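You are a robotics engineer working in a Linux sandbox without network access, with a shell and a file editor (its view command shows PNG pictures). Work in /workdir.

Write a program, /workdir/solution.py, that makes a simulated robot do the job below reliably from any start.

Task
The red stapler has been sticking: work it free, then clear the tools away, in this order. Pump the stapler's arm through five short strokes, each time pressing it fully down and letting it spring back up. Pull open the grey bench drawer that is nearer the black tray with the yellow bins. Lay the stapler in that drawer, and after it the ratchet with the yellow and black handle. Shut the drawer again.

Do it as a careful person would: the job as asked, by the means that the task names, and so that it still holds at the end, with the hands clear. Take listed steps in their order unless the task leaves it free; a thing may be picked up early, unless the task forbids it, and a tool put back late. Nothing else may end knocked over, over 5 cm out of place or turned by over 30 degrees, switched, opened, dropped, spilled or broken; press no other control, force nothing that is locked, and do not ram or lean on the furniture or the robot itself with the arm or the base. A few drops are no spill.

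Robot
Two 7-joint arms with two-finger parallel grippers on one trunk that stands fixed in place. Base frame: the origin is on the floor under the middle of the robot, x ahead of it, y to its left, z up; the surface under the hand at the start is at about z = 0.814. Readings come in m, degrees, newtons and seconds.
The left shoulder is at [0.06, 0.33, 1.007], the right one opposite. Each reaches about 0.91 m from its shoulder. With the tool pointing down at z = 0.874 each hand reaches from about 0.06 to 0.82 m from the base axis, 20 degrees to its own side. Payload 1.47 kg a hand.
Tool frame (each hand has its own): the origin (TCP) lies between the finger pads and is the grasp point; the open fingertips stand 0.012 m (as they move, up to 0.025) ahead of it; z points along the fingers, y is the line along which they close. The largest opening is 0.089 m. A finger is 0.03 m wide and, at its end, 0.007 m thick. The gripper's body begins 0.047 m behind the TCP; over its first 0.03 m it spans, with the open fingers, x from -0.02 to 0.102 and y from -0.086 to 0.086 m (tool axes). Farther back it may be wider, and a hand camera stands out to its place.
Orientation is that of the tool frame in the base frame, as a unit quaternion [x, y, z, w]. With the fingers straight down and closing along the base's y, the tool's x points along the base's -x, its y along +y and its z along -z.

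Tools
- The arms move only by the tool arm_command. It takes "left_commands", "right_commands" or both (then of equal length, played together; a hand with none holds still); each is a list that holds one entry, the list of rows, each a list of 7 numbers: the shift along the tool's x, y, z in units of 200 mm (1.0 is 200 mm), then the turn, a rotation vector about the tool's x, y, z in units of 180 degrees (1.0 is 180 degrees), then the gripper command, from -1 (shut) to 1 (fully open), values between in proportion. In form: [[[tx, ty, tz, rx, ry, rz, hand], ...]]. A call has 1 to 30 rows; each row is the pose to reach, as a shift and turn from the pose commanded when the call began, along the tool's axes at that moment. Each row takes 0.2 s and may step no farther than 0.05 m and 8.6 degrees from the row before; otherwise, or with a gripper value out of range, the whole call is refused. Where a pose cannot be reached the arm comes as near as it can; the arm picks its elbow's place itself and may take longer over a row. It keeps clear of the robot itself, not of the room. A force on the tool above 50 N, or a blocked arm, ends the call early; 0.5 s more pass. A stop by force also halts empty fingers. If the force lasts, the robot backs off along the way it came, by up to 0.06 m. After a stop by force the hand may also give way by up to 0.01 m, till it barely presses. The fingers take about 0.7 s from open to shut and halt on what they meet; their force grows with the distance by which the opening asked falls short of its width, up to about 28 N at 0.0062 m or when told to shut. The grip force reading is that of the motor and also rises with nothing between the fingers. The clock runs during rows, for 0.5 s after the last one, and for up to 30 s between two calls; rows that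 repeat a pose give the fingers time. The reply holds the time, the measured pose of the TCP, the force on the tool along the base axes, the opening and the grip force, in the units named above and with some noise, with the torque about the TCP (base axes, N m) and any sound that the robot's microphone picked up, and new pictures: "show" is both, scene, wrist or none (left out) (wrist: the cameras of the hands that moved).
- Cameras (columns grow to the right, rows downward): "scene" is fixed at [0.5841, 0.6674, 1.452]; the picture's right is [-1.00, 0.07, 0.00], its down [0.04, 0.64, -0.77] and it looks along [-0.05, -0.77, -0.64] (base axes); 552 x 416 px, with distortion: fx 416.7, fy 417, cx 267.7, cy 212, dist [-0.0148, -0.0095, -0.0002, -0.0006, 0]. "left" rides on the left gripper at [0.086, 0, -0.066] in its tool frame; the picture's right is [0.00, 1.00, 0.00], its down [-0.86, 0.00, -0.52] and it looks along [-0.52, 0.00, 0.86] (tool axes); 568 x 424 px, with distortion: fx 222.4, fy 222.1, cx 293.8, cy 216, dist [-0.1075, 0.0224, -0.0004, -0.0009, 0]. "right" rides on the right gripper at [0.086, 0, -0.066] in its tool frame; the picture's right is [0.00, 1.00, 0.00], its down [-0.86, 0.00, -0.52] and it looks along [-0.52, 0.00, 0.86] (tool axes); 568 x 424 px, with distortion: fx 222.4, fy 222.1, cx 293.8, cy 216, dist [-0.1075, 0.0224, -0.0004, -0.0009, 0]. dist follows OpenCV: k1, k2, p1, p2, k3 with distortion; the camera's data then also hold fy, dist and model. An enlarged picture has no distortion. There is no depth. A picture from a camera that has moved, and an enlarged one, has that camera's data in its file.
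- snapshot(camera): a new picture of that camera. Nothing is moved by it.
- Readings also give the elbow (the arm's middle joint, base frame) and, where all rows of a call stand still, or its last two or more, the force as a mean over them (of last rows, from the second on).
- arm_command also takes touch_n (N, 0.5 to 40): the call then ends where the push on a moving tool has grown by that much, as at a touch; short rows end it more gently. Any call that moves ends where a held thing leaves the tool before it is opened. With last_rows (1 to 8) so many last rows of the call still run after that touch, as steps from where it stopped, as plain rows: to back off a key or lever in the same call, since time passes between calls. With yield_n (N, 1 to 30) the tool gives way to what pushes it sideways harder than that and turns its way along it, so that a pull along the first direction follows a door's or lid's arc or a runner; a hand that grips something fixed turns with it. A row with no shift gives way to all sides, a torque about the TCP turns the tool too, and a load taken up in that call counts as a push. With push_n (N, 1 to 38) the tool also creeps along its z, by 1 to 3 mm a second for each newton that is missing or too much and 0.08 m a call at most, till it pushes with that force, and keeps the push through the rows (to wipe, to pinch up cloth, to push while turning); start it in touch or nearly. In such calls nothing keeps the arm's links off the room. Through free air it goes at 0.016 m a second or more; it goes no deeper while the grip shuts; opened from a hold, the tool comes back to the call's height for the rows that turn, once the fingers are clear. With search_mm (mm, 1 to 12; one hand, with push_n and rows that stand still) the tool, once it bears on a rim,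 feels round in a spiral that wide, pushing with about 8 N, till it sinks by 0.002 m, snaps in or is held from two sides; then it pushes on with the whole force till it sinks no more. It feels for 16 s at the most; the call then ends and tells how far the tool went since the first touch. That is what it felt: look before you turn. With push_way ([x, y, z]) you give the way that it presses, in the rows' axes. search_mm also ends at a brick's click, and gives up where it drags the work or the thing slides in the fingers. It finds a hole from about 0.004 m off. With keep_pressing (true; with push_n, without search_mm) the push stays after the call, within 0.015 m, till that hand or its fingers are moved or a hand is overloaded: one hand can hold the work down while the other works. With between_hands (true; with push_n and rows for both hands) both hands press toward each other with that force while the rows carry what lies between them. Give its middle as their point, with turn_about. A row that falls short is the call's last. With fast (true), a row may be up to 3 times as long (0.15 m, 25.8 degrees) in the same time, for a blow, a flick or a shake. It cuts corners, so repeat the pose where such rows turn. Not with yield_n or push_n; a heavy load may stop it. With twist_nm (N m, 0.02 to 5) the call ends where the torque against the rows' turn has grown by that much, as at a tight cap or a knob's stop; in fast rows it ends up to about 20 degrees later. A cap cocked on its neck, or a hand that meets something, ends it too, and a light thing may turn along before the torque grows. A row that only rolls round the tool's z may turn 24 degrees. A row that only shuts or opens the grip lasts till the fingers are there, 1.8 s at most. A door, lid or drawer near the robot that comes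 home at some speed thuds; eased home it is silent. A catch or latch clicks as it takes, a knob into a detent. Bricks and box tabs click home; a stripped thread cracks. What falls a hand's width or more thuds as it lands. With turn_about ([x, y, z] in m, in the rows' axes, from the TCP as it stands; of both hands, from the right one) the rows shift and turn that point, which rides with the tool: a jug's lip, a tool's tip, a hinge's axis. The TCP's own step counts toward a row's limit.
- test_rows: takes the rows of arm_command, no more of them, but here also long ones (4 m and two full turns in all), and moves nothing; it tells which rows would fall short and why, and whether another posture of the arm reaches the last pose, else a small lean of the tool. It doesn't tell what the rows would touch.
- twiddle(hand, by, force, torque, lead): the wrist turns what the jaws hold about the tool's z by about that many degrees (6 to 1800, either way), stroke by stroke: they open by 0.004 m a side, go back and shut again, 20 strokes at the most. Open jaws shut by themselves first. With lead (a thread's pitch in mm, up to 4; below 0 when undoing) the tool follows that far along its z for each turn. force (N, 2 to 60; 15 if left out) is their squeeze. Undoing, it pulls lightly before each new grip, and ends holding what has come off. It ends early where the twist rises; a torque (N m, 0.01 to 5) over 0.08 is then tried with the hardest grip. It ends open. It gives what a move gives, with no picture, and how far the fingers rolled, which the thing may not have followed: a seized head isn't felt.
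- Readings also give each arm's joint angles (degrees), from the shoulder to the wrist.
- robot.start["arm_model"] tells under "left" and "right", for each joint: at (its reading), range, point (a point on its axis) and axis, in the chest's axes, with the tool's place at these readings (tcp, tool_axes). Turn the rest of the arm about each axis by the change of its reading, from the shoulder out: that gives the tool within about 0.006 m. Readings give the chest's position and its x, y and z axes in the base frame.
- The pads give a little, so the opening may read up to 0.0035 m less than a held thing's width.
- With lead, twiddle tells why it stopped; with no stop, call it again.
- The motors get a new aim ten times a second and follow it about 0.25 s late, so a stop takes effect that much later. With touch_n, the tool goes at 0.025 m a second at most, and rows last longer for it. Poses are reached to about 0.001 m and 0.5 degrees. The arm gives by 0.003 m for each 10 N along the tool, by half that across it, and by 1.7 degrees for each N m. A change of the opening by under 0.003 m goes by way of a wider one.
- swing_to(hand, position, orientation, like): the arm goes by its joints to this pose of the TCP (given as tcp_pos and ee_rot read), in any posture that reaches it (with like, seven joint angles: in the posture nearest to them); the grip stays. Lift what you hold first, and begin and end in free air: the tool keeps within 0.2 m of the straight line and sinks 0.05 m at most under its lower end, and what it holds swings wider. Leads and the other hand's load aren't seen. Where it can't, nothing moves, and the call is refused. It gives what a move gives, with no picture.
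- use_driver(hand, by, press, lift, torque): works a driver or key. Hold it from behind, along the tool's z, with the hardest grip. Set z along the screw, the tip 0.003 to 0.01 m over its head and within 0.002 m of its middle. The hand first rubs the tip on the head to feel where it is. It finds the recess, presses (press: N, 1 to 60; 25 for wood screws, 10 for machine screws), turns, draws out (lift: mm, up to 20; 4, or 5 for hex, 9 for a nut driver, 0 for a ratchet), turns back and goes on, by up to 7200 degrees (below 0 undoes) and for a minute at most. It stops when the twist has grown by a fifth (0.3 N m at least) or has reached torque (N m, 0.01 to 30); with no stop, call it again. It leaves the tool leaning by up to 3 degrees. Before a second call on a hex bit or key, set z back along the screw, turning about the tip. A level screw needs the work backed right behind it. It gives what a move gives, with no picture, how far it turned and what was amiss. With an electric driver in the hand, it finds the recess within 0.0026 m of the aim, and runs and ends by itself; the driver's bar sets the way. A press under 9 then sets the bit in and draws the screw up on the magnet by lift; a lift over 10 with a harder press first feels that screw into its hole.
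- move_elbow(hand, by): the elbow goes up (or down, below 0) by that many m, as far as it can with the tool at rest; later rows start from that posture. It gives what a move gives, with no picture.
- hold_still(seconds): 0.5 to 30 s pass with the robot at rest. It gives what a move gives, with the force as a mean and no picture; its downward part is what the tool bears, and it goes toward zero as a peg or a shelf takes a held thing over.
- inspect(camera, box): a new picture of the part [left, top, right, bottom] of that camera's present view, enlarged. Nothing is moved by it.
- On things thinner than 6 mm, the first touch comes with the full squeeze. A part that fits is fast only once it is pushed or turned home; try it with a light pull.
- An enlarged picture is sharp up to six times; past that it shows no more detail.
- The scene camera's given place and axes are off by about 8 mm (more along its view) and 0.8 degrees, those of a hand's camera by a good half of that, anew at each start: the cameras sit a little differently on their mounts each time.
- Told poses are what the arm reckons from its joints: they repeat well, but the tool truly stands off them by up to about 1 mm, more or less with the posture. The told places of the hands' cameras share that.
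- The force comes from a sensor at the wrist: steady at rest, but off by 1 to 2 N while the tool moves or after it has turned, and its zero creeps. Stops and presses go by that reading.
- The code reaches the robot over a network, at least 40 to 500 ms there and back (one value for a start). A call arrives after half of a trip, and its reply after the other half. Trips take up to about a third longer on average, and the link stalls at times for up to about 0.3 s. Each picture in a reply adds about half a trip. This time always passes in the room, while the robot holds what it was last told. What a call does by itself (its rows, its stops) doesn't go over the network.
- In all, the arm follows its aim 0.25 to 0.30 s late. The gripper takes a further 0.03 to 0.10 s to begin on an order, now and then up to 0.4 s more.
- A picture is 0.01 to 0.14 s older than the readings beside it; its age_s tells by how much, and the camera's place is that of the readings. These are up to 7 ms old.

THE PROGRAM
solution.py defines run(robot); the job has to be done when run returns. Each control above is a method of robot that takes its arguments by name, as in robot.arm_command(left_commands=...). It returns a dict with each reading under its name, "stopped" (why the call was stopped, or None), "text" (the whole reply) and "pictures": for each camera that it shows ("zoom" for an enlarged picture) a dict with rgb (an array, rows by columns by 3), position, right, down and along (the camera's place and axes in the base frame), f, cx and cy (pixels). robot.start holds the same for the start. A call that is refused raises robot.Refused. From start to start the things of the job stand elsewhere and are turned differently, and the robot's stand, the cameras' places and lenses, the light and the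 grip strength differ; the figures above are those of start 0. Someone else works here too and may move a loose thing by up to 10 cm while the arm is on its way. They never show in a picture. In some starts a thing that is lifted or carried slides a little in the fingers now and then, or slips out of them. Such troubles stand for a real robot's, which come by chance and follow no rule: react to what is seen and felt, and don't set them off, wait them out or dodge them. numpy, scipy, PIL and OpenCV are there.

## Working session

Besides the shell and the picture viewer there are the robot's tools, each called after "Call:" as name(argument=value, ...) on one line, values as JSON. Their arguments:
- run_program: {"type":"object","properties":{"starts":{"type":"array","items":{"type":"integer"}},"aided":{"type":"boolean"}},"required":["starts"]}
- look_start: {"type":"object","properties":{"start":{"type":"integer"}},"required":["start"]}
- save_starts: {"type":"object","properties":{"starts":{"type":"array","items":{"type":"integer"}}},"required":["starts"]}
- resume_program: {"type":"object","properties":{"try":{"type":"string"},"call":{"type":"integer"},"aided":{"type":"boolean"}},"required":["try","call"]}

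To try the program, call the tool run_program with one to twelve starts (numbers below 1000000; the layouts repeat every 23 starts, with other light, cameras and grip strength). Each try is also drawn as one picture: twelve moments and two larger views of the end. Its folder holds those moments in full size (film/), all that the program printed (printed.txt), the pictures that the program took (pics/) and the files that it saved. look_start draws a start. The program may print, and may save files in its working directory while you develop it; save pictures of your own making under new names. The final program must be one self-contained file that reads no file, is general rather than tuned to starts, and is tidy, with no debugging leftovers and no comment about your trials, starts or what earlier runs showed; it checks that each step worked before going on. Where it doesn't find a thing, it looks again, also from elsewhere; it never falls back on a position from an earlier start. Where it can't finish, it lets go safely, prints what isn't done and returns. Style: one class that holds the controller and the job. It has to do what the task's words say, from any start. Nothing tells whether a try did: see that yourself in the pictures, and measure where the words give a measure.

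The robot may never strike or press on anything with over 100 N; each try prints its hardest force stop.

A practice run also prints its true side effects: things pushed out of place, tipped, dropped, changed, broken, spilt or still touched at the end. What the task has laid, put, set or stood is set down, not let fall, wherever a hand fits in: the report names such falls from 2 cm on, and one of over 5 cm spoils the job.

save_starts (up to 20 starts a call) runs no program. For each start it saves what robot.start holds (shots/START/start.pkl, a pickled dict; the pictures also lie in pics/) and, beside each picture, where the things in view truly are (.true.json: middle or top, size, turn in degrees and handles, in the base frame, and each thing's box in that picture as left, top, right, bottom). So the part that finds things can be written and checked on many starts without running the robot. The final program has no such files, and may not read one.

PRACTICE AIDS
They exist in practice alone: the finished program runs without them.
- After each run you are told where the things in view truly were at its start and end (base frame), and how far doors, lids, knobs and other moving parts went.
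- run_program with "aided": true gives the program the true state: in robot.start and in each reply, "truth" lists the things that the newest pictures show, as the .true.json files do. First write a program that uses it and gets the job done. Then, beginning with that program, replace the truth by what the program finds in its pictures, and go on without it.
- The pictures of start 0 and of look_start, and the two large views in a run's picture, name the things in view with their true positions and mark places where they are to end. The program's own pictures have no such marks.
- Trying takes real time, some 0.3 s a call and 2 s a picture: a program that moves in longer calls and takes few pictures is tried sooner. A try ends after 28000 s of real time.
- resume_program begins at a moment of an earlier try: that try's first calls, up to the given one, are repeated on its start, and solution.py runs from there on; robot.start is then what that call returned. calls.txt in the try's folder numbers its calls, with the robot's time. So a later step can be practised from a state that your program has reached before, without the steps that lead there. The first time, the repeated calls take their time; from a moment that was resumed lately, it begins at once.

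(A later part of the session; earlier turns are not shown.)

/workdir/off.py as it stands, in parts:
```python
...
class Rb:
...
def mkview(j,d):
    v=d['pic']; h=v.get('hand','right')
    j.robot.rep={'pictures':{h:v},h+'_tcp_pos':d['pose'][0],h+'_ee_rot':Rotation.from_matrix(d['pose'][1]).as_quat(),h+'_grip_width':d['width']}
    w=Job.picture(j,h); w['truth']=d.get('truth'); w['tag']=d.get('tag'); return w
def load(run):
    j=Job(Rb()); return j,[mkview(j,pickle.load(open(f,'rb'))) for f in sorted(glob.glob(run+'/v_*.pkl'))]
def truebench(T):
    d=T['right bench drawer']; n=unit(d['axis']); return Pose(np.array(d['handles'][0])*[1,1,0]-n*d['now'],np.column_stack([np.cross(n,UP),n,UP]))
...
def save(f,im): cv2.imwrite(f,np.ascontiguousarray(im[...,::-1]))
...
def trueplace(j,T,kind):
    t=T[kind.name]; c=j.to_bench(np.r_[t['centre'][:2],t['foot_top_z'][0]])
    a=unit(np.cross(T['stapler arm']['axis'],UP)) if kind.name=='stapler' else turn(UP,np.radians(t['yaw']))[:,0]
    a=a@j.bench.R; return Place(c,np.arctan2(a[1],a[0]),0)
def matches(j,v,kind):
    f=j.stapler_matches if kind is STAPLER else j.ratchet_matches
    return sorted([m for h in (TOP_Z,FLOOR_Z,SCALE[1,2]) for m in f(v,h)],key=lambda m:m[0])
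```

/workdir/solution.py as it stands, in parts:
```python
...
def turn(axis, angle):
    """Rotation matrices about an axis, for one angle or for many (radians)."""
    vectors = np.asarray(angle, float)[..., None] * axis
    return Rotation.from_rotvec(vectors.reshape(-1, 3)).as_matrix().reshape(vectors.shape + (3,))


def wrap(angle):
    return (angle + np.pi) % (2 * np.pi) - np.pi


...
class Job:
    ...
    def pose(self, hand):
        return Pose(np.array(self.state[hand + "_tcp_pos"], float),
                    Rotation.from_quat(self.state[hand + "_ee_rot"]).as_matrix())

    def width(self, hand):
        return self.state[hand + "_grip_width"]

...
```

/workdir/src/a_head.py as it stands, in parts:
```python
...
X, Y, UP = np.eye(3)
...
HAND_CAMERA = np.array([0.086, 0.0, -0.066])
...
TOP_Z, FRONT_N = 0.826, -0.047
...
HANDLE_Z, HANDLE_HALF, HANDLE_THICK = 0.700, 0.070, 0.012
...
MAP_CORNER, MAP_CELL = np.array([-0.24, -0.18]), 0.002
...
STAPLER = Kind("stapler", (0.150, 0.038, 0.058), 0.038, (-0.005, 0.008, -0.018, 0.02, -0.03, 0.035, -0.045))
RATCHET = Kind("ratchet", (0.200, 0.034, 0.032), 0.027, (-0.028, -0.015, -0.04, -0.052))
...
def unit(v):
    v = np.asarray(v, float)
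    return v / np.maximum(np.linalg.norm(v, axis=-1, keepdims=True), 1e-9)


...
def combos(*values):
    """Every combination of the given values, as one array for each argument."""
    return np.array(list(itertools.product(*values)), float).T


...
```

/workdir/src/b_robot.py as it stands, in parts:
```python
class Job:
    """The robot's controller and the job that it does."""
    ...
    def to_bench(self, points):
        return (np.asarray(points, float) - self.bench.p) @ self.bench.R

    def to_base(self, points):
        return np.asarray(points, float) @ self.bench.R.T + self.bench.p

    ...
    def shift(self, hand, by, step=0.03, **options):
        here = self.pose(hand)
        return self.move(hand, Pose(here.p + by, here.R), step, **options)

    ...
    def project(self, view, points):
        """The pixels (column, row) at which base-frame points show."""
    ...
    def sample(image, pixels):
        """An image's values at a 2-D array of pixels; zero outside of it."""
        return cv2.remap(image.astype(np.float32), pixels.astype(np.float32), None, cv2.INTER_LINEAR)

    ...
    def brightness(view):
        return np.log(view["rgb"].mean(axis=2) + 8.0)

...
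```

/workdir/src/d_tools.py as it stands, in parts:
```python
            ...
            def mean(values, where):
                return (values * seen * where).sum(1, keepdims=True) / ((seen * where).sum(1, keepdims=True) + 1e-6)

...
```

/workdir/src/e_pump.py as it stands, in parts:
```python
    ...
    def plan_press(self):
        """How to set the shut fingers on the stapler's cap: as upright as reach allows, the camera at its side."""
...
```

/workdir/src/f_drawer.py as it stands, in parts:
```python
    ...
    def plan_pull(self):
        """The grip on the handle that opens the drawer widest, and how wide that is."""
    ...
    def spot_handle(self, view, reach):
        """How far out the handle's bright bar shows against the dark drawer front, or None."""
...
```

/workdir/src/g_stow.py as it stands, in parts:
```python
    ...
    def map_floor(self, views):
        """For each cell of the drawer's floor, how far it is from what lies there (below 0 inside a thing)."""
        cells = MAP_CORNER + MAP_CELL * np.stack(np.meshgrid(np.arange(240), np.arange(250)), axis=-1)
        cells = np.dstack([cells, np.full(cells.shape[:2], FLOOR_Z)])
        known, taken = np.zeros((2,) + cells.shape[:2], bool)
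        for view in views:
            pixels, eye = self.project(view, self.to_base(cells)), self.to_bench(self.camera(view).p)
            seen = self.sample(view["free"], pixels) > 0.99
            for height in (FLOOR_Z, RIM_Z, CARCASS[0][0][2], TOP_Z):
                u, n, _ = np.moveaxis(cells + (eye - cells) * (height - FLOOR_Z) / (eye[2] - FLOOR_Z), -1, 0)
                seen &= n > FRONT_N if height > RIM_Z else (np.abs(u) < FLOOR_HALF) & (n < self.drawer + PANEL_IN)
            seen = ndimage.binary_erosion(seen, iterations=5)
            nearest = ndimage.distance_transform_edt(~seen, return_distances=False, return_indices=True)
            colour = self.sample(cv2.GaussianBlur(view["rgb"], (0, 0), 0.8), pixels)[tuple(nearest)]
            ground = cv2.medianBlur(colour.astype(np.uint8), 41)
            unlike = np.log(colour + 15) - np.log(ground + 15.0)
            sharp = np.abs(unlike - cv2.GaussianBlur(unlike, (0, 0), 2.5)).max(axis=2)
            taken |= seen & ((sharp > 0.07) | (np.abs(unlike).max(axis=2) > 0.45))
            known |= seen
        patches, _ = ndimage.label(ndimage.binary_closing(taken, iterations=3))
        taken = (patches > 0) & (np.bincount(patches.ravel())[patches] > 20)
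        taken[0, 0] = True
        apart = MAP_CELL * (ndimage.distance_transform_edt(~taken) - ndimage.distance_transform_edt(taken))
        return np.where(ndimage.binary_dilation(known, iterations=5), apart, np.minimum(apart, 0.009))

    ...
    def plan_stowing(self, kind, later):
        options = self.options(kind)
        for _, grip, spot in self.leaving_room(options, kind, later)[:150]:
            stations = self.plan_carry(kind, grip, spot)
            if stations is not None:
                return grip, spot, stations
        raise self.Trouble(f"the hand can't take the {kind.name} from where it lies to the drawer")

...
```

```bash
cd /workdir && cat > t9.py <<'E'
from off import *
j=Job(Rb())
T={t['name']:t for t in json.load(open('shots/0/pics/000_scene.true.json'))['things']}
j.bench=truebench(T); j.drawer=0.285
def xview(f,h,w):
    d=pickle.load(open(f'runs/004_start0/{f}.pkl','rb')); v=d['pic']
    A=np.column_stack([v['right'],v['down'],v['along']]); C=np.column_stack([[0,1,0],unit([-.857,0,-.515]),unit([-.515,0,.857])])
    R=A@C.T
    return mkview(j,{'pic':dict(v,hand=h),'pose':(np.array(v['position'])-R@HAND_CAMERA,R),'width':w})
if __name__=='__main__':
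    V=[xview(*a) for a in (('x_16_inside','left',.089),('x_17_inside2','left',.089),('x_19_inside3','right',0))]
    ims=[]
    for vs in ([V[0]],[V[1]],[V[2]],V):
        t=time.time(); m=j.map_floor(vs); print(time.time()-t)
        if len(vs)==1 and vs[0] is V[1]: np.save('floor285.npy',m)
        im=np.dstack([np.clip(m*8000,0,255)]*3).astype(np.uint8); im[m<0]=(255,0,0)
        ims.append(cv2.resize(im[:,::-1],None,fx=1.6,fy=1.6))
    save('pics/a.png',np.hstack(ims))
    j.drawer=0
    print('handle',j.spot_handle(xview('x_12_handle_near','left',.0448),0.06))
    for f in ('x_06_pre_press','x_08_pressed'):
        for m in matches(j,xview(f,'right',0),STAPLER)[:4]: print(f,m)
E
python3 t9.py
```

```text
0.04583477973937988
0.04360175132751465
0.05071282386779785
0.12511658668518066
handle None
x_06_pre_press (np.float64(0.4545021680290561), Place(p=array([-0.2315, -0.0899,  0.826 ]), yaw=np.float64(0.30288975267571194), roll=0.0, dip=0.0))
x_06_pre_press (np.float64(0.8947644076513218), Place(p=array([-0.2291, -0.0909,  0.826 ]), yaw=np.float64(-2.6362614420750923), roll=0.0, dip=0.0))
x_06_pre_press (np.float64(1.8128555245755034), Place(p=array([-0.2339, -0.0862,  0.826 ]), yaw=np.float64(-2.7394955586603214), roll=0.0, dip=np.float64(0.15707963267948966)))
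x_06_pre_press (np.float64(2.003892189385831), Place(p=array([-0.2324, -0.0856,  0.826 ]), yaw=np.float64(0.40127736329555974), roll=0.0, dip=np.float64(0.15707963267948966)))
x_08_pressed (np.float64(0.8974887960297168), Place(p=array([-0.2213, -0.0967,  0.826 ]), yaw=np.float64(-2.496830724976606), roll=0.0, dip=0.0))
x_08_pressed (np.float64(0.9064025331988684), Place(p=array([-0.2285, -0.094 ,  0.826 ]), yaw=np.float64(0.3930599354535058), roll=0.0, dip=0.0))
x_08_pressed (np.float64(1.2638647277523596), Place(p=array([-0.227 , -0.0916,  0.826 ]), yaw=np.float64(-2.6297257237249436), roll=0.0, dip=np.float64(0.15707963267948966)))
x_08_pressed (np.float64(1.6635696072027624), Place(p=array([-0.2245, -0.0912,  0.826 ]), yaw=np.float64(0.5208369786584566), roll=0.0, dip=np.float64(0.15707963267948966)))
```

View /workdir/pics/a.png

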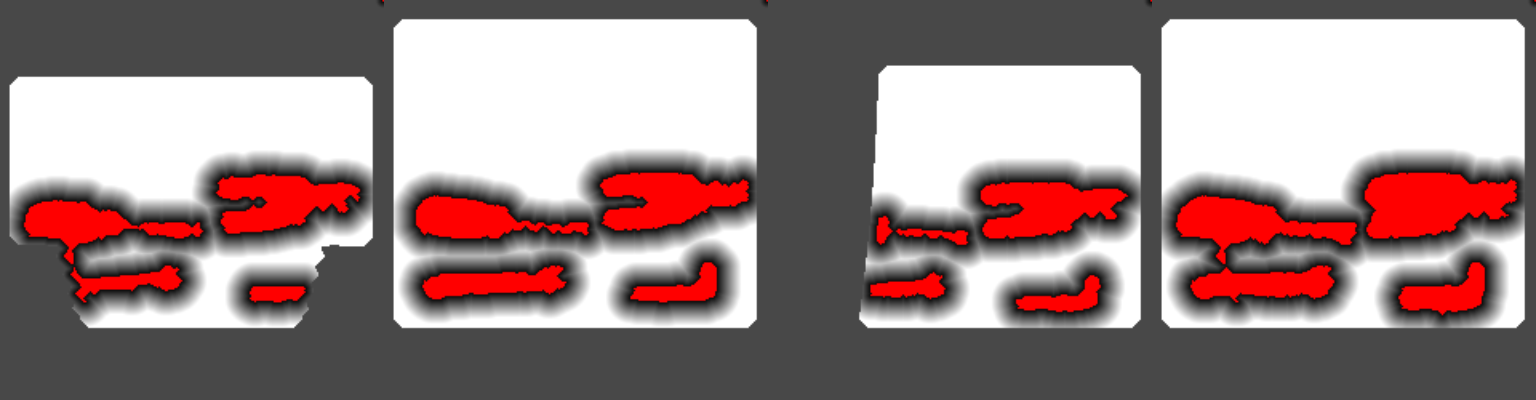

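```bash
cd /workdir && cat > t10.py <<'E'
from t9 import *
j.drawer=0
v=xview('x_12_handle_near','left',.0448)
outs=np.arange(-0.06,0.06,0.002)
points = combos(outs, np.linspace(-0.05, 0.05, 21), [HANDLE_Z]).T.reshape(len(outs), -1, 3)
light, seen = np.moveaxis(j.sample(np.dstack([j.brightness(v), v["free"]]), j.project(v, j.to_base(points))), -1, 0)
print(((light*seen).sum(1)/seen.sum(1)).round(2)); print(seen.mean(1).round(2)); print(j.to_bench(v['position']))
E
python3 t10.py
```

```text
[3.89 3.9  3.92 3.9  3.92 3.93 3.95 3.95 3.97 3.95 3.96 3.99 3.95 3.93 3.94 3.95 3.97 4.01 4.   4.01 3.98 3.99 3.99 4.   3.99 4.   3.95 3.98 3.97 3.98 3.98 4.   4.01 4.02 4.02 4.02 4.   4.01 4.01
 4.01 4.   4.01 4.02 4.05 4.35 4.38 4.42 4.42 4.43 4.42 4.42 4.41 4.4  4.43 4.45 4.46 4.47 4.47 4.47 4.47]
[0.95 0.95 0.95 0.95 0.94 0.93 0.95 0.95 0.95 0.95 0.95 0.92 0.94 0.95 0.95 0.95 0.95 0.95 0.94 0.95 0.95 0.95 0.95 0.95 0.94 0.95 1.   1.   1.   1.   1.   1.   1.   1.   1.   1.   1.   1.   1.
 1.   1.   1.   1.   1.   1.   1.   1.   1.   1.   1.   1.   1.   1.   1.   1.   1.   1.   1.   1.   1.  ]
[0.0869 0.1271 0.8066]
```

```bash
cd /workdir && python3 - <<'E'
f=open('src/f_drawer.py').read()
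f=f.replace("points = combos(outs, np.linspace(-0.05, 0.05, 21), [HANDLE_Z]).T.reshape(len(outs), -1, 3)","points = outs[:, None, None] * Y + np.linspace(-0.05, 0.05, 21)[:, None] * X + HANDLE_Z * UP")
open('src/f_drawer.py','w').write(f)
g=open('src/g_stow.py').read()
g=g.replace("sharp = np.abs(unlike - cv2.GaussianBlur(unlike, (0, 0), 2.5)).max(axis=2)","sharp = np.minimum(np.abs(unlike), np.abs(unlike - cv2.GaussianBlur(unlike, (0, 0), 2.5))).max(axis=2)")
open('src/g_stow.py','w').write(g)
E
python3 t9.py | grep handle; cat > t11.py <<'E'
from off import *
M=np.load('floor285.npy')
def setup(s):
    j=Job(Rb()); T={t['name']:t for t in json.load(open(f'shots/{s}/pics/000_scene.true.json'))['things']}
    j.bench=truebench(T)
    for k in (STAPLER,RATCHET): j.places[k]=trueplace(j,T,k)
    return j
def lean(g): return round(np.degrees(np.arccos(min(1,-g.R[2,2]))))
def fmap(j): j.floor_map=ndimage.shift(M,(round((j.drawer-0.285)/MAP_CELL),0),order=0,mode='nearest')
if __name__=='__main__':
  for s in map(int,sys.argv[1:]) if sys.argv[1:] else range(23):
    j=setup(s); out=[s]; t0=time.time()
    try:
        a=j.plan_press(); out+=['press',lean(a),'x%.1f'%a.R[0,0]]
    except Job.Trouble as e: out+=[e]
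    g,w=j.plan_pull(); j.drawer=w; out+=['pull',(g.R[:,2]).round(2),g.R[0,0].round(1),g.p[0].round(3),'%.3f'%w]
    fmap(j)
    for k,l in ((STAPLER,RATCHET),(RATCHET,None)):
        try:
            g,sp,st=j.plan_stowing(k,l); j.places[k]=sp
            out+=['|',k.name[:2],lean(g),g.p[[0,2]].round(3),'%.3f'%g.opening,sp.p[:2].round(3),round(np.degrees(sp.yaw)),'h%.3f'%(st[1,2]-TOP_Z),'sw%d'%np.degrees(st[-1,3]-st[0,3]),'sl%.2f'%np.linalg.norm(st[-1]-st[-2])]
        except Job.Trouble as e: out+=[e]
    print(*out,'%.0fs'%(time.time()-t0),flush=True)
E
python3 t11.py
```

```text
handle -0.00649999999999995
0 press 0 x-0.1 pull [ 0.   -0.77 -0.64] 1.0 0.0 0.348 | st 0 [-0.005  0.026] 0.068 [-0.12   0.036] 210 h0.035 sw0 sl0.00 | ra 0 [-0.028  0.027] 0.057 [-0.105  0.204] 195 h0.095 sw127 sl0.00 19s
1 press 5 x0.1 pull [ 0.   -0.77 -0.64] 1.0 0.0 0.348 | st 10 [-0.006  0.028] 0.068 [-0.105  0.204] 15 h0.095 sw68 sl0.00 | ra 10 [-0.029  0.029] 0.057 [-0.105  0.05 ] 15 h0.095 sw22 sl0.00 19s
2 press 0 x0.0 pull [ 0.   -0.77 -0.64] 1.0 0.0 0.348 | st 20 [-0.002  0.029] 0.068 [-0.135  0.036] 135 h0.095 sw15 sl0.00 | ra 10 [-0.029  0.029] 0.057 [-0.105  0.204] 15 h0.035 sw-87 sl0.00 21s
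3 press 0 x-0.1 pull [ 0.   -0.77 -0.64] 1.0 0.0 0.348 | st 0 [-0.005  0.026] 0.068 [-0.105  0.036] 210 h0.035 sw1 sl0.00 the hand can't take the ratchet from where it lies to the drawer 11s
4 press 30 x-0.0 pull [ 0.   -0.77 -0.64] 1.0 0.0 0.348 | st 30 [0.039 0.03 ] 0.068 [0.    0.022] 165 h0.095 sw34 sl0.00 | ra 0 [-0.028  0.027] 0.057 [-0.105  0.064] 0 h0.035 sw-24 sl0.00 17s
5 press 0 x0.1 pull [ 0.   -0.77 -0.64] 1.0 0.0 0.348 | st 0 [-0.005  0.026] 0.068 [-0.12   0.036] 30 h0.035 sw16 sl0.00 | ra 10 [-0.027  0.029] 0.057 [-0.105  0.204] 195 h0.095 sw94 sl0.00 17s
6 press 0 x0.2 pull [ 0.   -0.77 -0.64] 1.0 0.0 0.348 | st 0 [-0.005  0.026] 0.068 [-0.105  0.204] 15 h0.095 sw54 sl0.00 | ra 0 [-0.028  0.027] 0.057 [-0.075  0.05 ] 30 h0.035 sw24 sl0.00 17s
7 press 10 x0.0 pull [ 0.   -0.77 -0.64] 1.0 0.0 0.348 | st 0 [-0.005  0.026] 0.068 [-0.135  0.043] 330 h0.095 sw56 sl0.00 | ra 10 [-0.027  0.029] 0.057 [-0.045  0.043] 165 h0.095 sw72 sl0.00 19s
8 press 0 x-0.1 pull [ 0.   -0.77 -0.64] 1.0 0.0 0.348 | st 20 [-0.002  0.029] 0.068 [-0.105  0.204] 195 h0.095 sw72 sl0.00 | ra 10 [-0.029  0.029] 0.057 [-0.105  0.064] 0 h0.035 sw-105 sl0.00 23s
9 press 0 x0.0 pull [ 0.   -0.77 -0.64] 1.0 0.0 0.348 | st 0 [-0.005  0.026] 0.068 [-0.135  0.036] 30 h0.035 sw-41 sl0.00 | ra 0 [-0.028  0.027] 0.057 [-0.105  0.204] 15 h0.095 sw116 sl0.00 24s
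10 press 20 x0.1 pull [ 0.5  -0.5  -0.71] -0.9 -0.003 0.222 | st 20 [0.038 0.029] 0.068 [0.045 0.008] 75 h0.095 sw-55 sl0.04 | ra 0 [-0.028  0.027] 0.057 [-0.105  0.071] 195 h0.140 sw-40 sl0.00 5s
11 press 30 x-0.3 pull [ 0.   -0.77 -0.64] 1.0 0.0 0.348 | st 20 [-0.021  0.029] 0.068 [-0.105  0.036] 330 h0.095 sw41 sl0.00 | ra 30 [-0.024  0.03 ] 0.057 [-0.105  0.204] 195 h0.095 sw78 sl0.00 22s
12 press 35 x0.2 pull [ 0.   -0.77 -0.64] 1.0 0.0 0.348 | st 30 [-0.022  0.03 ] 0.068 [-0.09   0.036] 330 h0.095 sw44 sl0.00 | ra 10 [-0.029  0.029] 0.057 [-0.105  0.204] 15 h0.095 sw31 sl0.00 20s
13 press 10 x0.2 pull [-0.5  -0.66 -0.56] -0.9 0.003 0.228 | st 0 [-0.005  0.036] 0.068 [-0.09   0.085] 15 h0.095 sw38 sl0.00 | ra 40 [-0.01  0.03] 0.057 [0.03  0.001] 135 h0.095 sw94 sl0.08 4s
14 press 20 x0.2 pull [ 0.   -0.77 -0.64] 1.0 0.0 0.348 | st 20 [-0.008  0.029] 0.068 [-0.105  0.043] 330 h0.095 sw49 sl0.00 | ra 30 [-0.024  0.03 ] 0.041 [-0.105  0.204] 195 h0.095 sw94 sl0.00 18s
15 press 0 x-0.0 pull [ 0.   -0.77 -0.64] 1.0 0.0 0.348 | st 0 [-0.005  0.026] 0.068 [-0.105  0.204] 195 h0.095 sw7 sl0.00 | ra 0 [-0.028  0.027] 0.057 [-0.075  0.05 ] 30 h0.095 sw4 sl0.00 26s
16 press 0 x0.2 pull [ 0.   -0.77 -0.64] 1.0 0.0 0.348 | st 0 [-0.005  0.026] 0.068 [-0.135  0.057] 0 h0.095 sw18 sl0.00 | ra 0 [-0.028  0.027] 0.057 [-0.105  0.204] 15 h0.095 sw-9 sl0.00 20s
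17 press 0 x0.0 pull [ 0.   -0.77 -0.64] 1.0 0.0 0.348 | st 10 [-0.004  0.028] 0.068 [-0.105  0.204] 195 h0.035 sw-1 sl0.00 | ra 0 [-0.028  0.027] 0.057 [-0.105  0.057] 15 h0.095 sw2 sl0.00 29s
18 press 0 x-0.1 pull [ 0.   -0.77 -0.64] 1.0 0.0 0.348 | st 10 [-0.004  0.033] 0.068 [-0.12   0.036] 150 h0.095 sw66 sl0.00 | ra 0 [-0.028  0.027] 0.057 [-0.105  0.204] 15 h0.095 sw6 sl0.00 18s
19 press 0 x0.2 pull [ 0.   -0.77 -0.64] 1.0 0.0 0.348 | st 0 [-0.005  0.026] 0.068 [-0.105  0.204] 15 h0.035 sw-17 sl0.00 | ra 0 [-0.028  0.027] 0.057 [-0.06  0.05] 345 h0.095 sw98 sl0.00 37s
20 press 50 x0.4 pull [-0.   -0.57 -0.82] -1.0 -0.025 0.246 the hand can't take the stapler from where it lies to the drawer | ra 10 [-0.029  0.029] 0.057 [-0.105  0.099] 195 h0.035 sw-65 sl0.00 5s
21 press 20 x0.2 pull [ 0.   -0.77 -0.64] 1.0 0.0 0.348 | st 30 [-0.009  0.03 ] 0.068 [-0.09   0.036] 330 h0.095 sw66 sl0.00 | ra 30 [-0.024  0.03 ] 0.057 [-0.105  0.204] 195 h0.035 sw14 sl0.00 29s
22 press 0 x0.2 pull [-0.5  -0.66 -0.56] 0.9 0.028 0.330 | st 0 [-0.005  0.026] 0.068 [-0.105  0.029] 330 h0.095 sw94 sl0.00 | ra 10 [-0.029  0.029] 0.057 [0.03 0.05] 15 h0.095 sw52 sl0.00 20s
```

```bash
cd /workdir && cat > devlog.py <<'E'

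import pickle, time, sys, traceback
np.set_printoptions(precision=4,suppress=True,linewidth=220)
class Dev(Job):
    n=0; k=0; tag=''
    class Trouble(Job.Trouble):
        def __init__(s,m): super().__init__(m); print('!! TROUBLE',m)
    def tp(self,name):
        T=self.truth
        if name not in T or self.bench is None: return None
        t=T[name]; c=self.to_bench(np.r_[t['centre'][:2],t['foot_top_z'][0]])
        a=turn(UP,np.radians(t['yaw']+180*(name=='stapler')))[:,0]@self.bench.R
        return c,np.arctan2(a[1],a[0]),t.get('tilt')
    def call(self, control, **a):
        self.k+=1
        try: r=super().call(control, **a)
        except self.robot.Refused as e: print('!! REFUSED',control,e); raise
        for t in r.get('truth') or []: self.truth[t['name']]=t
        if control!='snapshot':
            h=a.get('hand') or ('left' if 'left_commands' in a else 'right')
            who=[f.name for f in traceback.extract_stack()[:-1] if f.name not in('follow','move','run','attempt','<lambda>','<module>','main')][-2:]
            p=self.pose(h).p; p=self.to_bench(p) if self.bench is not None else p
            heard=[l for l in r['text'].splitlines() if 'heard' in l]
            print(f"{self.k} t{r['t']} {h[0]} {'/'.join(who)} n{len(a.get(h+'_commands',[[]])[0])} {p} F{r[h+'_force']} M{r[h+'_wrist_torque']} w{r[h+'_grip_width']} q{np.round(r[h+'_joint angles']).astype(int).tolist()}",*heard,('STOP '+r['stopped'][:330]) if r['stopped'] else '')
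        return r
    def picture(self,hand):
        v=super().picture(hand)
        self.tag=[f.name for f in traceback.extract_stack()[:-1]][-3:]
        pickle.dump({'pic':{k:x for k,x in v.items() if k not in('rays','free')},'truth':dict(self.truth),'pose':tuple(self.pose(hand)),'width':self.width(hand),'tag':self.tag,'bench':self.bench and tuple(self.bench),'mount':dict(self.mount),'drawer':self.drawer,'call':self.k},open(f'v_{self.n:02d}.pkl','wb')); v['no']=self.n; self.n+=1
        return v
    def recognise(self,view,kind):
        p=super().recognise(view,kind); t=self.tp(kind.name)
        print('   see',view['no'],kind.name,p and f"{p.p} {np.degrees(p.yaw):.0f} roll {p.roll:.1f} dip {p.dip:.2f} trust {self.trust[kind]:.2f}", t and (f"err {1000*(p.p-t[0]).round(4)} {np.degrees(wrap(p.yaw-t[1])):.1f}" if p else f"true {t}"))
        return p
    def spot_bench(self,v):
        r=super().spot_bench(v); print('   spot_bench %.2f'%r[0]); return r
    def fit_bench(self,v):
        r=super().fit_bench(v); print('   fit_bench',r,self.bench.p,np.degrees(np.arctan2(self.bench.R[1,1],self.bench.R[0,1])).round(2),self.mount['right']); return r
    def spot_handle(self,v,reach):
        r=super().spot_handle(v,reach); print('   handle',v['no'],r,self.handle_bias,'was',self.drawer,'true',self.truth.get('right bench drawer',{}).get('now')); return r
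    def stroke(self,*a):
        r=super().stroke(*a); print('   stroke',r); return r
    def plan_stowing(self,*a):
        t=time.process_time(); r=super().plan_stowing(*a); print('   plan',r[0].p,r[0].R[:,2],r[0].R[:,0],r[0].opening,r[1].p,np.degrees(r[1].yaw).round(),'h',r[2][1,2].round(3),'%.1fs'%(time.process_time()-t)); np.save('floor.npy',self.floor_map); return r
def run(robot):
    j=Dev(robot); j.truth={t['name']:t for t in robot.start.get('truth') or []}
    j.run()
E
cat > mk.sh <<'E'
#!/bin/bash
cd /workdir
if [ "$1" = dev ]; then cat src/[a-y]_*.py devlog.py > solution.py; else cat src/[a-z]_*.py > solution.py; fi
python3 -m py_compile solution.py && wc -l solution.py
E
chmod +x mk.sh; ./mk.sh dev
```

```text
1109 solution.py
```

Call:
run_program(starts=[0], aided=true)

```text
start 0: the program ran to its end; ended at 229 s after 94 calls; force stops 0; side effects: none; picture: runs/006_start0/film.png
truly, at the start (base frame, m): stapler arm middle [0.636, -0.138, 0.867], turned to -0.0 degrees (shut 0.0, open 9.0); right bench drawer middle [0.875, -0.053, 0.679], slid to 0.0 (shut 0.0, open 0.36); stapler middle [0.636, -0.139, 0.842], turned 75.0 degrees; ratchet middle [0.738, -0.373, 0.842], turned 112.0 degrees; parts bin middle [0.378, -0.638, 0.877], turned -134.0 degrees; parts bin middle [0.497, -0.521, 0.877], turned -135.0 degrees
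truly, at the end (base frame, m): right bench drawer middle [0.875, -0.053, 0.679], slid to 0.0 (shut 0.0, open 0.36); stapler middle [0.749, -0.095, 0.665], turned 60.0 degrees; parts bin middle [0.378, -0.638, 0.877], turned -134.0 degrees; parts bin middle [0.497, -0.521, 0.877], turned -135.0 degrees
truly, parts that move: stapler arm turns from 0 (shut) to 9 (open) degrees: -0 at the start, -0 to -0 on the way, -0 at the end; right bench drawer slides from 0 (shut) to 360 (open) mm: 0 at the start, 0 to 346 on the way, 0 at the end; tare key slides from 0 (shut) to 2 (open) mm: -0 at the start, -0 to -0 on the way, -0 at the end; scale power key slides from 0 (shut) to 2 (open) mm: -0 at the start, -0 to -0 on the way, -0 at the end; remote power key slides from 0 (shut) to 2 (open) mm: -0 at the start, -0 to -0 on the way, -0 at the end; down key slides from 0 (shut) to 2 (open) mm: -0 at the start, -0 to -0 on the way, -0 at the end; come key slides from 0 (shut) to 2 (open) mm: -0 at the start, -0 to -0 on the way, -0 at the end; lift key slides from 0 (shut) to 2 (open) mm: -0 at the start, -0 to -0 on the way, -0 at the end
0.8895] F[0.4, 0.1, -0.4] M[-0.01, 0.05, -0.01] w0.0387 q[30, 51, 5, 54, -4, 75, -40] 
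78 t193.7 r look_at/travel n9 [-0.1365  0.0616  0.9671] F[0.0, 0.7, -0.1] M[-0.1, -0.01, -0.03] w0.0387 q[35, 22, -1, 93, 0, 48, 0] 
79 t195.1 r look_at/set_fingers n2 [-0.1365  0.0616  0.9671] F[0.2, 0.1, 0.0] M[-0.01, 0.01, -0.01] w0.0888 q[35, 22, -1, 93, 0, 48, 0] 
   see 20 ratchet [-0.0812  0.0482  0.649 ] 32 roll 0.0 dip 0.00 trust 0.60 err [-0.2  0.3  0. ] -0.0
81 t200.3 r park/travel n21 [-0.7195 -0.1446  1.1081] F[0.3, 0.0, 0.3] M[0.01, 0.05, -0.03] w0.0888 q[5, -34, -28, 120, -15, 90, 16] 
82 t204.0 l face_handle/travel n15 [-0.0007  0.3961  0.7421] F[0.4, 0.0, 0.1] M[-0.01, 0.06, -0.04] w0.0323 q[-56, 22, 32, 147, 95, 36, -73] 
   handle 21 0.34073652391283565 -0.005499999999999949 was 0.3452365239128356 true 0.346
84 t205.1 l shut_drawer/slide_drawer n1 [0.0002 0.3816 0.7303] F[0.1, 0.3, 0.5] M[0.0, 0.06, -0.04] w0.0323 q[-54, 26, 32, 145, 98, 34, -76] 
85 t207.5 l shut_drawer/slide_drawer n9 [0.0005 0.3507 0.7027] F[0.3, -0.3, 0.0] M[0.02, 0.03, 0.0] w0.0323 q[-48, 34, 31, 139, 106, 30, -82] 
86 t208.7 l slide_drawer/set_fingers n2 [0.0006 0.3508 0.7039] F[0.8, -0.6, 0.0] M[0.07, -0.03, 0.29] w0.0115 q[-48, 33, 31, 139, 106, 30, -82] 
87 t214.8 l shut_drawer/slide_drawer n27 [0.0006 0.0216 0.7038] F[-2.8, 2.8, 1.8] M[-0.09, 0.17, 0.32] w0.0115 q[-11, 65, 41, 83, 106, -1, -66] 
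88 t217.8 l shut_drawer/slide_drawer n15 [0.0006 0.0047 0.7038] F[-0.2, 1.6, 0.4] M[0.05, -0.07, 0.13] w0.0115 q[-10, 67, 42, 80, 96, -3, -56] heard: thud STOP stopped in row 12 (left hand): the force on the tool changed by as much as was asked; the commanded pose now lies on the row's line, as far along as the tool got
89 t219.0 l slide_drawer/set_fingers n2 [-0.0011  0.0049  0.7037] F[-0.1, -0.2, 0.1] M[0.02, -0.01, 0.02] w0.0323 q[-10, 67, 42, 80, 98, -2, -59] 
90 t220.7 l slide_drawer/shift n5 [-0.0004  0.0512  0.7418] F[-0.1, 0.1, 0.2] M[0.02, 0.0, 0.01] w0.0323 q[-16, 56, 42, 93, 110, 1, -67] 
91 t222.0 l face_handle/travel n3 [-0.0005  0.0499  0.7426] F[0.1, -0.1, -0.1] M[0.0, 0.0, 0.0] w0.0323 q[-17, 57, 43, 93, 106, 0, -65] 
   handle 22 -0.005401917690256369 -0.005499999999999949 was 9.808230974357995e-05 true 0.0
93 t227.7 l park/travel n24 [0.0151 0.5909 1.1075] F[-0.1, -0.3, 0.2] M[0.06, -0.04, -0.02] w0.0323 q[-36, -29, 1, 121, 1, 88, -1] 
94 t229.0 r park/travel n3 [-0.7159 -0.1449  1.1073] F[0.0, 0.0, 0.2] M[0.01, 0.01, -0.03] w0.0888 q[5, -33, -28, 120, -15, 90, 16]
```

```bash
cd /workdir && cut -c1-215 runs/006_start0/printed.txt | sed 's/ M\[[^]]*\]//' | head -98
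```

```text
1 t3.5 l travel/swing n0 [0.3299 0.5197 1.1066] F[0.6, -0.4, 0.3] w0.0888 q[-37, -28, 1, 120, 0, 88, -1] 
2 t7.0 r travel/swing n0 [ 0.5709 -0.2891  1.201 ] F[-0.1, 0.9, 0.0] w0.0888 q[3, -12, 1, 101, 0, 64, 0] 
   spot_bench 2.54
   fit_bench 132 [0.731  0.0926 0.    ] 134.93 [-0.     -0.0002  0.0021 -0.0042 -0.002  -0.0002]
4 t12.2 r look_at/travel n11 [-0.3297 -0.2487  1.1527] F[0.1, 0.9, -0.3] w0.0888 q[6, 22, 4, 61, -18, 86, 73] 
6 t15.5 r look_at/travel n11 [-0.4087 -0.1204  0.9786] F[0.1, 1.2, -0.2] w0.0888 q[4, -12, 2, 133, 1, 41, -1] 
8 t19.4 r look_at/travel n14 [-0.2811 -0.0838  1.0902] F[-0.2, 0.9, 0.1] w0.0888 q[13, 6, -4, 94, 21, 71, -96] 
   fit_bench 332 [0.7342 0.0884 0.    ] 134.97 [ 0.0018 -0.0007  0.005  -0.0007  0.0037 -0.0015]
   see 0 stapler [-0.2299 -0.0903  0.826 ] -149 roll 0.0 dip 0.00 trust 0.39 err [0.3 1.2 0. ] 0.5
   see 0 ratchet [-0.3237 -0.3313  0.826 ] 66 roll 0.0 dip 0.00 trust 0.60 err [-0.3 -2.3  0. ] -1.0
   see 1 stapler [-0.2297 -0.0891  0.826 ] -149 roll 0.0 dip 0.00 trust 0.60 err [0.5 2.4 0. ] 0.6
   see 1 ratchet [-0.3244 -0.3298  0.826 ] 67 roll 0.0 dip 0.00 trust 0.60 err [-1.  -0.8  0. ] -0.0
   see 2 stapler [-0.2291 -0.0906  0.826 ] -150 roll 0.0 dip 0.00 trust 0.60 err [1.1 0.9 0. ] 0.4
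   see 2 ratchet [-0.3253 -0.325   0.826 ] 63 roll 0.0 dip 0.00 trust 0.60 err [-1.9  4.1  0. ] -3.9
   see 3 stapler [-0.2308 -0.0917  0.826 ] -150 roll 0.0 dip 0.00 trust 0.60 err [-0.6 -0.2  0. ] 0.4
   see 3 ratchet None true (array([-0.3234, -0.3291,  0.826 ]), np.float64(1.1698914631998127), 0)
10 t25.1 r travel/swing n0 [-0.3139  0.0183  1.0362] F[-0.4, 1.0, -0.4] w0.0888 q[33, -19, 1, 140, -66, 36, 81] 
11 t26.6 r look_at/travel n4 [-0.314   0.0183  0.9315] F[-0.3, 1.2, -0.3] w0.0888 q[29, -7, 4, 143, -88, 32, 107] 
12 t27.5 r look_at/travel n1 [-0.3147  0.0175  0.9314] F[-0.5, 1.1, -0.2] w0.0888 q[29, -7, 4, 143, -88, 31, 106] 
   see 4 stapler [-0.2296 -0.092   0.826 ] -150 roll 0.0 dip 0.00 trust 0.60 err [ 0.6 -0.6  0. ] 0.4
14 t29.8 r pump/set_fingers n2 [-0.3147  0.0178  0.9313] F[-0.2, 1.2, -0.3] w0.0 q[29, -7, 4, 143, -88, 31, 106] 
15 t32.3 r line_up/travel n9 [-0.265  -0.1129  0.918 ] F[-0.1, 1.4, 0.0] w0.0 q[17, 25, -2, 92, 1, 63, 26] 
   see 5 stapler [-0.2306 -0.0905  0.826 ] -150 roll 0.0 dip 0.00 trust 0.60 err [-0.5  1.   0. ] -0.1
17 t35.8 r stroke/stroke n10 [-0.2644 -0.1128  0.9188] F[0.1, 0.0, -0.4] w0.0 q[17, 25, -2, 92, 1, 63, 26] heard: thud 
   stroke 0.014200000000000101
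18 t37.1 r line_up/travel n3 [-0.2662 -0.111   0.9184] F[-0.2, -0.1, -0.1] w0.0 q[17, 24, -2, 93, 1, 63, 26] 
   see 6 stapler [-0.2304 -0.0905  0.826 ] -150 roll 0.0 dip 0.00 trust 0.60 err [-0.2  1.   0. ] 0.1
20 t40.9 r stroke/stroke n10 [-0.2665 -0.1107  0.9189] F[0.0, 0.2, -0.1] w0.0 q[17, 24, -2, 93, 1, 62, 27] heard: thud 
   stroke 0.014499999999999957
21 t42.1 r line_up/travel n3 [-0.2657 -0.1114  0.918 ] F[-0.1, 0.2, -0.2] w0.0 q[16, 24, -2, 93, 1, 63, 26] 
   see 7 stapler [-0.2304 -0.0902  0.826 ] -150 roll 0.0 dip 0.00 trust 0.60 err [-0.2  1.2  0. ] -0.0
23 t45.6 r stroke/stroke n10 [-0.2657 -0.1113  0.9185] F[-0.5, -0.1, -0.5] w0.0 q[16, 25, -2, 92, 1, 63, 26] heard: thud 
   stroke 0.014500000000000068
24 t46.9 r line_up/travel n3 [-0.2662 -0.1107  0.9185] F[-0.1, 0.0, -0.1] w0.0 q[17, 24, -2, 93, 1, 62, 27] 
   see 8 stapler [-0.2305 -0.0903  0.826 ] -150 roll 0.0 dip 0.00 trust 0.60 err [-0.3  1.1  0. ] -0.1
26 t50.5 r stroke/stroke n10 [-0.266  -0.1106  0.9185] F[0.2, -0.4, -0.1] w0.0 q[16, 24, -2, 93, 1, 63, 27] heard: thud 
   stroke 0.015000000000000013
27 t51.8 r line_up/travel n3 [-0.2656 -0.1105  0.9178] F[0.3, 0.1, 0.1] w0.0 q[17, 24, -2, 93, 0, 63, 27] 
   see 9 stapler [-0.2305 -0.0905  0.826 ] -150 roll 0.0 dip 0.00 trust 0.60 err [-0.3  1.   0. ] 0.0
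29 t55.6 r stroke/stroke n10 [-0.266  -0.1108  0.919 ] F[0.0, 0.2, -0.2] w0.0 q[17, 24, -2, 93, 1, 62, 27] heard: thud 
   stroke 0.013799999999999923
30 t56.8 r line_up/travel n3 [-0.2659 -0.1106  0.9179] F[0.1, -0.1, 0.3] w0.0 q[16, 24, -2, 93, 1, 63, 26] 
   see 10 stapler [-0.23   -0.0908  0.826 ] -150 roll 0.0 dip 0.00 trust 0.60 err [0.1 0.7 0. ] 0.1
32 t62.0 r park/travel n16 [-0.7181 -0.1442  1.1092] F[0.5, -0.1, -0.1] w0.0 q[-5, -31, -21, 120, -11, 89, 11] 
33 t63.6 l face_handle/set_fingers n2 [0.0189 0.5908 1.1067] F[0.5, -0.3, 0.3] w0.0317 q[-37, -28, 1, 120, 0, 88, -1] 
34 t69.1 l face_handle/travel n24 [0.0009 0.0506 0.7429] F[1.1, -0.1, 0.1] w0.0317 q[-16, 56, 40, 93, 108, 2, -65] 
   handle 11 -0.005499999999999949 None was 0.0 true 0.0
36 t70.2 l open_drawer/slide_drawer n1 [-0.0009  0.0349  0.7298] F[1.1, -0.2, 0.4] w0.0317 q[-14, 60, 41, 89, 107, -1, -65] 
37 t72.4 l open_drawer/slide_drawer n8 [0.0001 0.0056 0.7031] F[0.1, 0.0, 0.0] w0.0317 q[-10, 67, 41, 81, 97, -2, -57] 
38 t73.9 l slide_drawer/set_fingers n2 [0.0002 0.005  0.704 ] F[0.4, 0.2, 2.5] w0.0115 q[-10, 67, 41, 81, 97, -2, -57] 
39 t79.9 l open_drawer/slide_drawer n27 [-0.0002  0.3498  0.7042] F[3.3, -2.3, 3.5] w0.0115 q[-50, 34, 32, 139, 104, 30, -81] 
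40 t81.6 l slide_drawer/set_fingers n2 [-0.0002  0.35    0.7042] F[0.3, 0.0, -0.1] w0.0323 q[-50, 34, 32, 139, 104, 30, -81] 
41 t83.3 l slide_drawer/shift n5 [0.0012 0.3993 0.7427] F[0.1, -0.2, -0.1] w0.0323 q[-56, 21, 31, 147, 94, 36, -73] 
42 t84.5 l face_handle/travel n3 [0.0004 0.3947 0.742 ] F[0.4, 0.0, -0.1] w0.0323 q[-56, 22, 31, 147, 95, 36, -73] 
   handle 12 0.33973652391283565 -0.005499999999999949 was 0.3452365239128356 true 0.345
44 t88.4 l park/travel n15 [0.0183 0.5904 1.1075] F[0.3, 0.1, -0.5] w0.0323 q[-73, -33, 26, 120, 14, 90, -16] 
45 t93.7 r look_at/travel n22 [-0.1516  0.1768  0.9328] F[0.6, 0.2, -0.2] w0.0 q[21, 24, 33, 100, -41, 50, 96] 
46 t95.3 r look_at/set_fingers n2 [-0.1519  0.1762  0.9331] F[0.2, -0.1, -0.2] w0.0888 q[21, 24, 33, 100, -41, 50, 96] 
48 t98.5 r look_at/travel n10 [-0.0278  0.1196  0.934 ] F[0.3, 0.1, -0.3] w0.0888 q[15, 50, 42, 67, -40, 53, 18] 
50 t101.8 r look_at/travel n11 [-0.3141  0.0178  0.9326] F[0.5, 0.2, -0.1] w0.0888 q[8, -8, 24, 143, -86, 30, 107] 
   see 15 stapler [-0.2292 -0.0917  0.826 ] -149 roll 0.0 dip 0.00 trust 0.60 err [ 1.  -0.2  0. ] 0.5
   plan [-0.005  0.     0.026] [ 0.  0. -1.] [-1.  0.  0.] 0.068 [-0.12   0.204  0.649] 195.0 h 0.861 18.1s
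52 t121.5 r pick_up/set_fingers n2 [-0.3137  0.0181  0.9324] F[0.3, 0.1, -0.3] w0.068 q[8, -8, 24, 143, -86, 30, 107] 
53 t125.0 r line_up/travel n14 [-0.2241 -0.0895  0.9214] F[0.0, 0.3, 0.0] w0.068 q[2, 32, 23, 83, -13, 68, -50] 
   see 16 stapler [-0.2307 -0.0916  0.826 ] -150 roll 0.0 dip 0.00 trust 0.60 err [-0.5 -0.2  0. ] 0.3
55 t128.9 r stow/pick_up n14 [-0.2268 -0.0899  0.8513] F[0.1, -0.5, 0.1] w0.068 q[2, 35, 21, 90, -14, 57, -48] 
56 t130.3 r pick_up/set_fingers n2 [-0.2268 -0.0899  0.8515] F[-0.1, 0.2, 0.2] w0.0381 q[2, 35, 21, 90, -14, 57, -48] 
57 t135.0 r stow/carry n20 [-0.1142  0.2073  0.886 ] F[0.2, -0.4, -2.5] w0.0347 q[34, 44, 21, 69, -16, 70, -5] 
58 t139.0 r stow/carry n17 [-0.1158  0.2055  0.7094] F[-0.2, -0.3, -2.3] w0.0347 q[35, 58, 17, 74, -19, 50, -3] 
59 t141.8 r set_down/shift n16 [-0.1156  0.205   0.6834] F[0.0, -0.4, -1.2] w0.0347 q[36, 61, 16, 73, -20, 48, -3] STOP stopped in row 11 (right hand): the force on the tool changed by as much as
60 t143.2 r set_down/shift n8 [-0.1154  0.2052  0.6829] F[0.1, -0.7, -0.6] w0.0352 q[36, 61, 16, 74, -20, 48, -3] STOP stopped in row 4 (right hand): the force on the tool changed by as much as wa
61 t144.4 r set_down/set_fingers n2 [-0.1156  0.2054  0.6825] F[0.1, -0.1, -0.2] w0.0477 q[36, 61, 16, 73, -20, 48, -3] 
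62 t147.9 r stow/carry n14 [-0.1152  0.2043  0.8889] F[-0.3, -0.3, -0.6] w0.0477 q[34, 44, 20, 69, -14, 70, -6] 
63 t150.3 r look_at/travel n8 [-0.1938  0.2656  0.9276] F[-0.2, 0.1, 0.0] w0.0477 q[46, 15, 13, 111, -32, 43, 48] 
64 t151.8 r look_at/set_fingers n2 [-0.1937  0.2654  0.9275] F[-0.4, 0.4, -0.1] w0.0888 q[46, 15, 13, 111, -31, 43, 48] 
   see 17 stapler [-0.119   0.2048  0.649 ] -165 roll 0.0 dip 0.00 trust 0.60 err [ 0.3 -0.1  0. ] -0.4
66 t157.0 r look_at/travel n19 [-0.3697 -0.2801  1.0149] F[-0.1, 0.6, -0.1] w0.0888 q[8, 14, -13, 98, 4, 51, -3] 
   see 18 ratchet [-0.3237 -0.3305  0.826 ] 67 roll 0.0 dip 0.00 trust 0.60 err [-0.3 -1.5  0. ] -0.4
   plan [-0.028   0.      0.0266] [ 0. -0. -1.] [1. 0. 0.] 0.056999999999999995 [-0.075  0.05   0.649] 30.0 h 0.861 4.8s
68 t163.6 r pick_up/set_fingers n2 [-0.3697 -0.2798  1.0147] F[0.0, 0.4, 0.0] w0.0568 q[8, 14, -13, 98, 4, 51, -3] 
69 t167.7 r line_up/travel n17 [-0.335  -0.3567  0.9215] F[-0.1, 0.0, 0.1] w0.0568 q[-8, 54, 4, 43, -4, 83, -117] 
   see 19 ratchet [-0.3245 -0.3335  0.826 ] 66 roll 0.0 dip 0.00 trust 0.60 err [-1.1 -4.5  0. ] -0.9
71 t171.4 r stow/pick_up n14 [-0.3365 -0.3601  0.8522] F[0.2, 0.3, 0.1] w0.0568 q[-8, 55, 4, 54, -4, 72, -116] 
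72 t172.9 r pick_up/set_fingers n2 [-0.3358 -0.3596  0.8522] F[0.2, 0.5, 0.1] w0.0285 q[-8, 55, 4, 54, -4, 72, -116] 
73 t178.9 r stow/carry n27 [-0.1002  0.0382  0.8871] F[0.7, 0.2, -2.1] w0.0285 q[31, 51, 3, 55, -3, 74, -41] 
74 t183.0 r stow/carry n17 [-0.0982  0.036   0.7086] F[-0.2, -0.2, -0.9] w0.0269 q[31, 65, 3, 60, -4, 56, -41] 
75 t186.3 r set_down/shift n16 [-0.0982  0.036   0.6768] F[-0.7, -0.4, 0.1] w0.0269 q[31, 69, 3, 58, -4, 53, -40] STOP stopped in row 13 (right hand): the force on the tool changed by as much a
76 t187.5 r set_down/set_fingers n2 [-0.0983  0.036   0.6768] F[-0.1, 0.1, 0.0] w0.0387 q[31, 69, 3, 58, -4, 53, -40] 
77 t191.0 r stow/carry n14 [-0.0996  0.0371  0.8895] F[0.4, 0.1, -0.4] w0.0387 q[30, 51, 5, 54, -4, 75, -40] 
78 t193.7 r look_at/travel n9 [-0.1365  0.0616  0.9671] F[0.0, 0.7, -0.1] w0.0387 q[35, 22, -1, 93, 0, 48, 0] 
79 t195.1 r look_at/set_fingers n2 [-0.1365  0.0616  0.9671] F[0.2, 0.1, 0.0] w0.0888 q[35, 22, -1, 93, 0, 48, 0] 
   see 20 ratchet [-0.0812  0.0482  0.649 ] 32 roll 0.0 dip 0.00 trust 0.60 err [-0.2  0.3  0. ] -0.0
81 t200.3 r park/travel n21 [-0.7195 -0.1446  1.1081] F[0.3, 0.0, 0.3] w0.0888 q[5, -34, -28, 120, -15, 90, 16] 
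82 t204.0 l face_handle/travel n15 [-0.0007  0.3961  0.7421] F[0.4, 0.0, 0.1] w0.0323 q[-56, 22, 32, 147, 95, 36, -73] 
   handle 21 0.34073652391283565 -0.005499999999999949 was 0.3452365239128356 true 0.346
84 t205.1 l shut_drawer/slide_drawer n1 [0.0002 0.3816 0.7303] F[0.1, 0.3, 0.5] w0.0323 q[-54, 26, 32, 145, 98, 34, -76] 
85 t207.5 l shut_drawer/slide_drawer n9 [0.0005 0.3507 0.7027] F[0.3, -0.3, 0.0] w0.0323 q[-48, 34, 31, 139, 106, 30, -82] 
86 t208.7 l slide_drawer/set_fingers n2 [0.0006 0.3508 0.7039] F[0.8, -0.6, 0.0] w0.0115 q[-48, 33, 31, 139, 106, 30, -82] 
```

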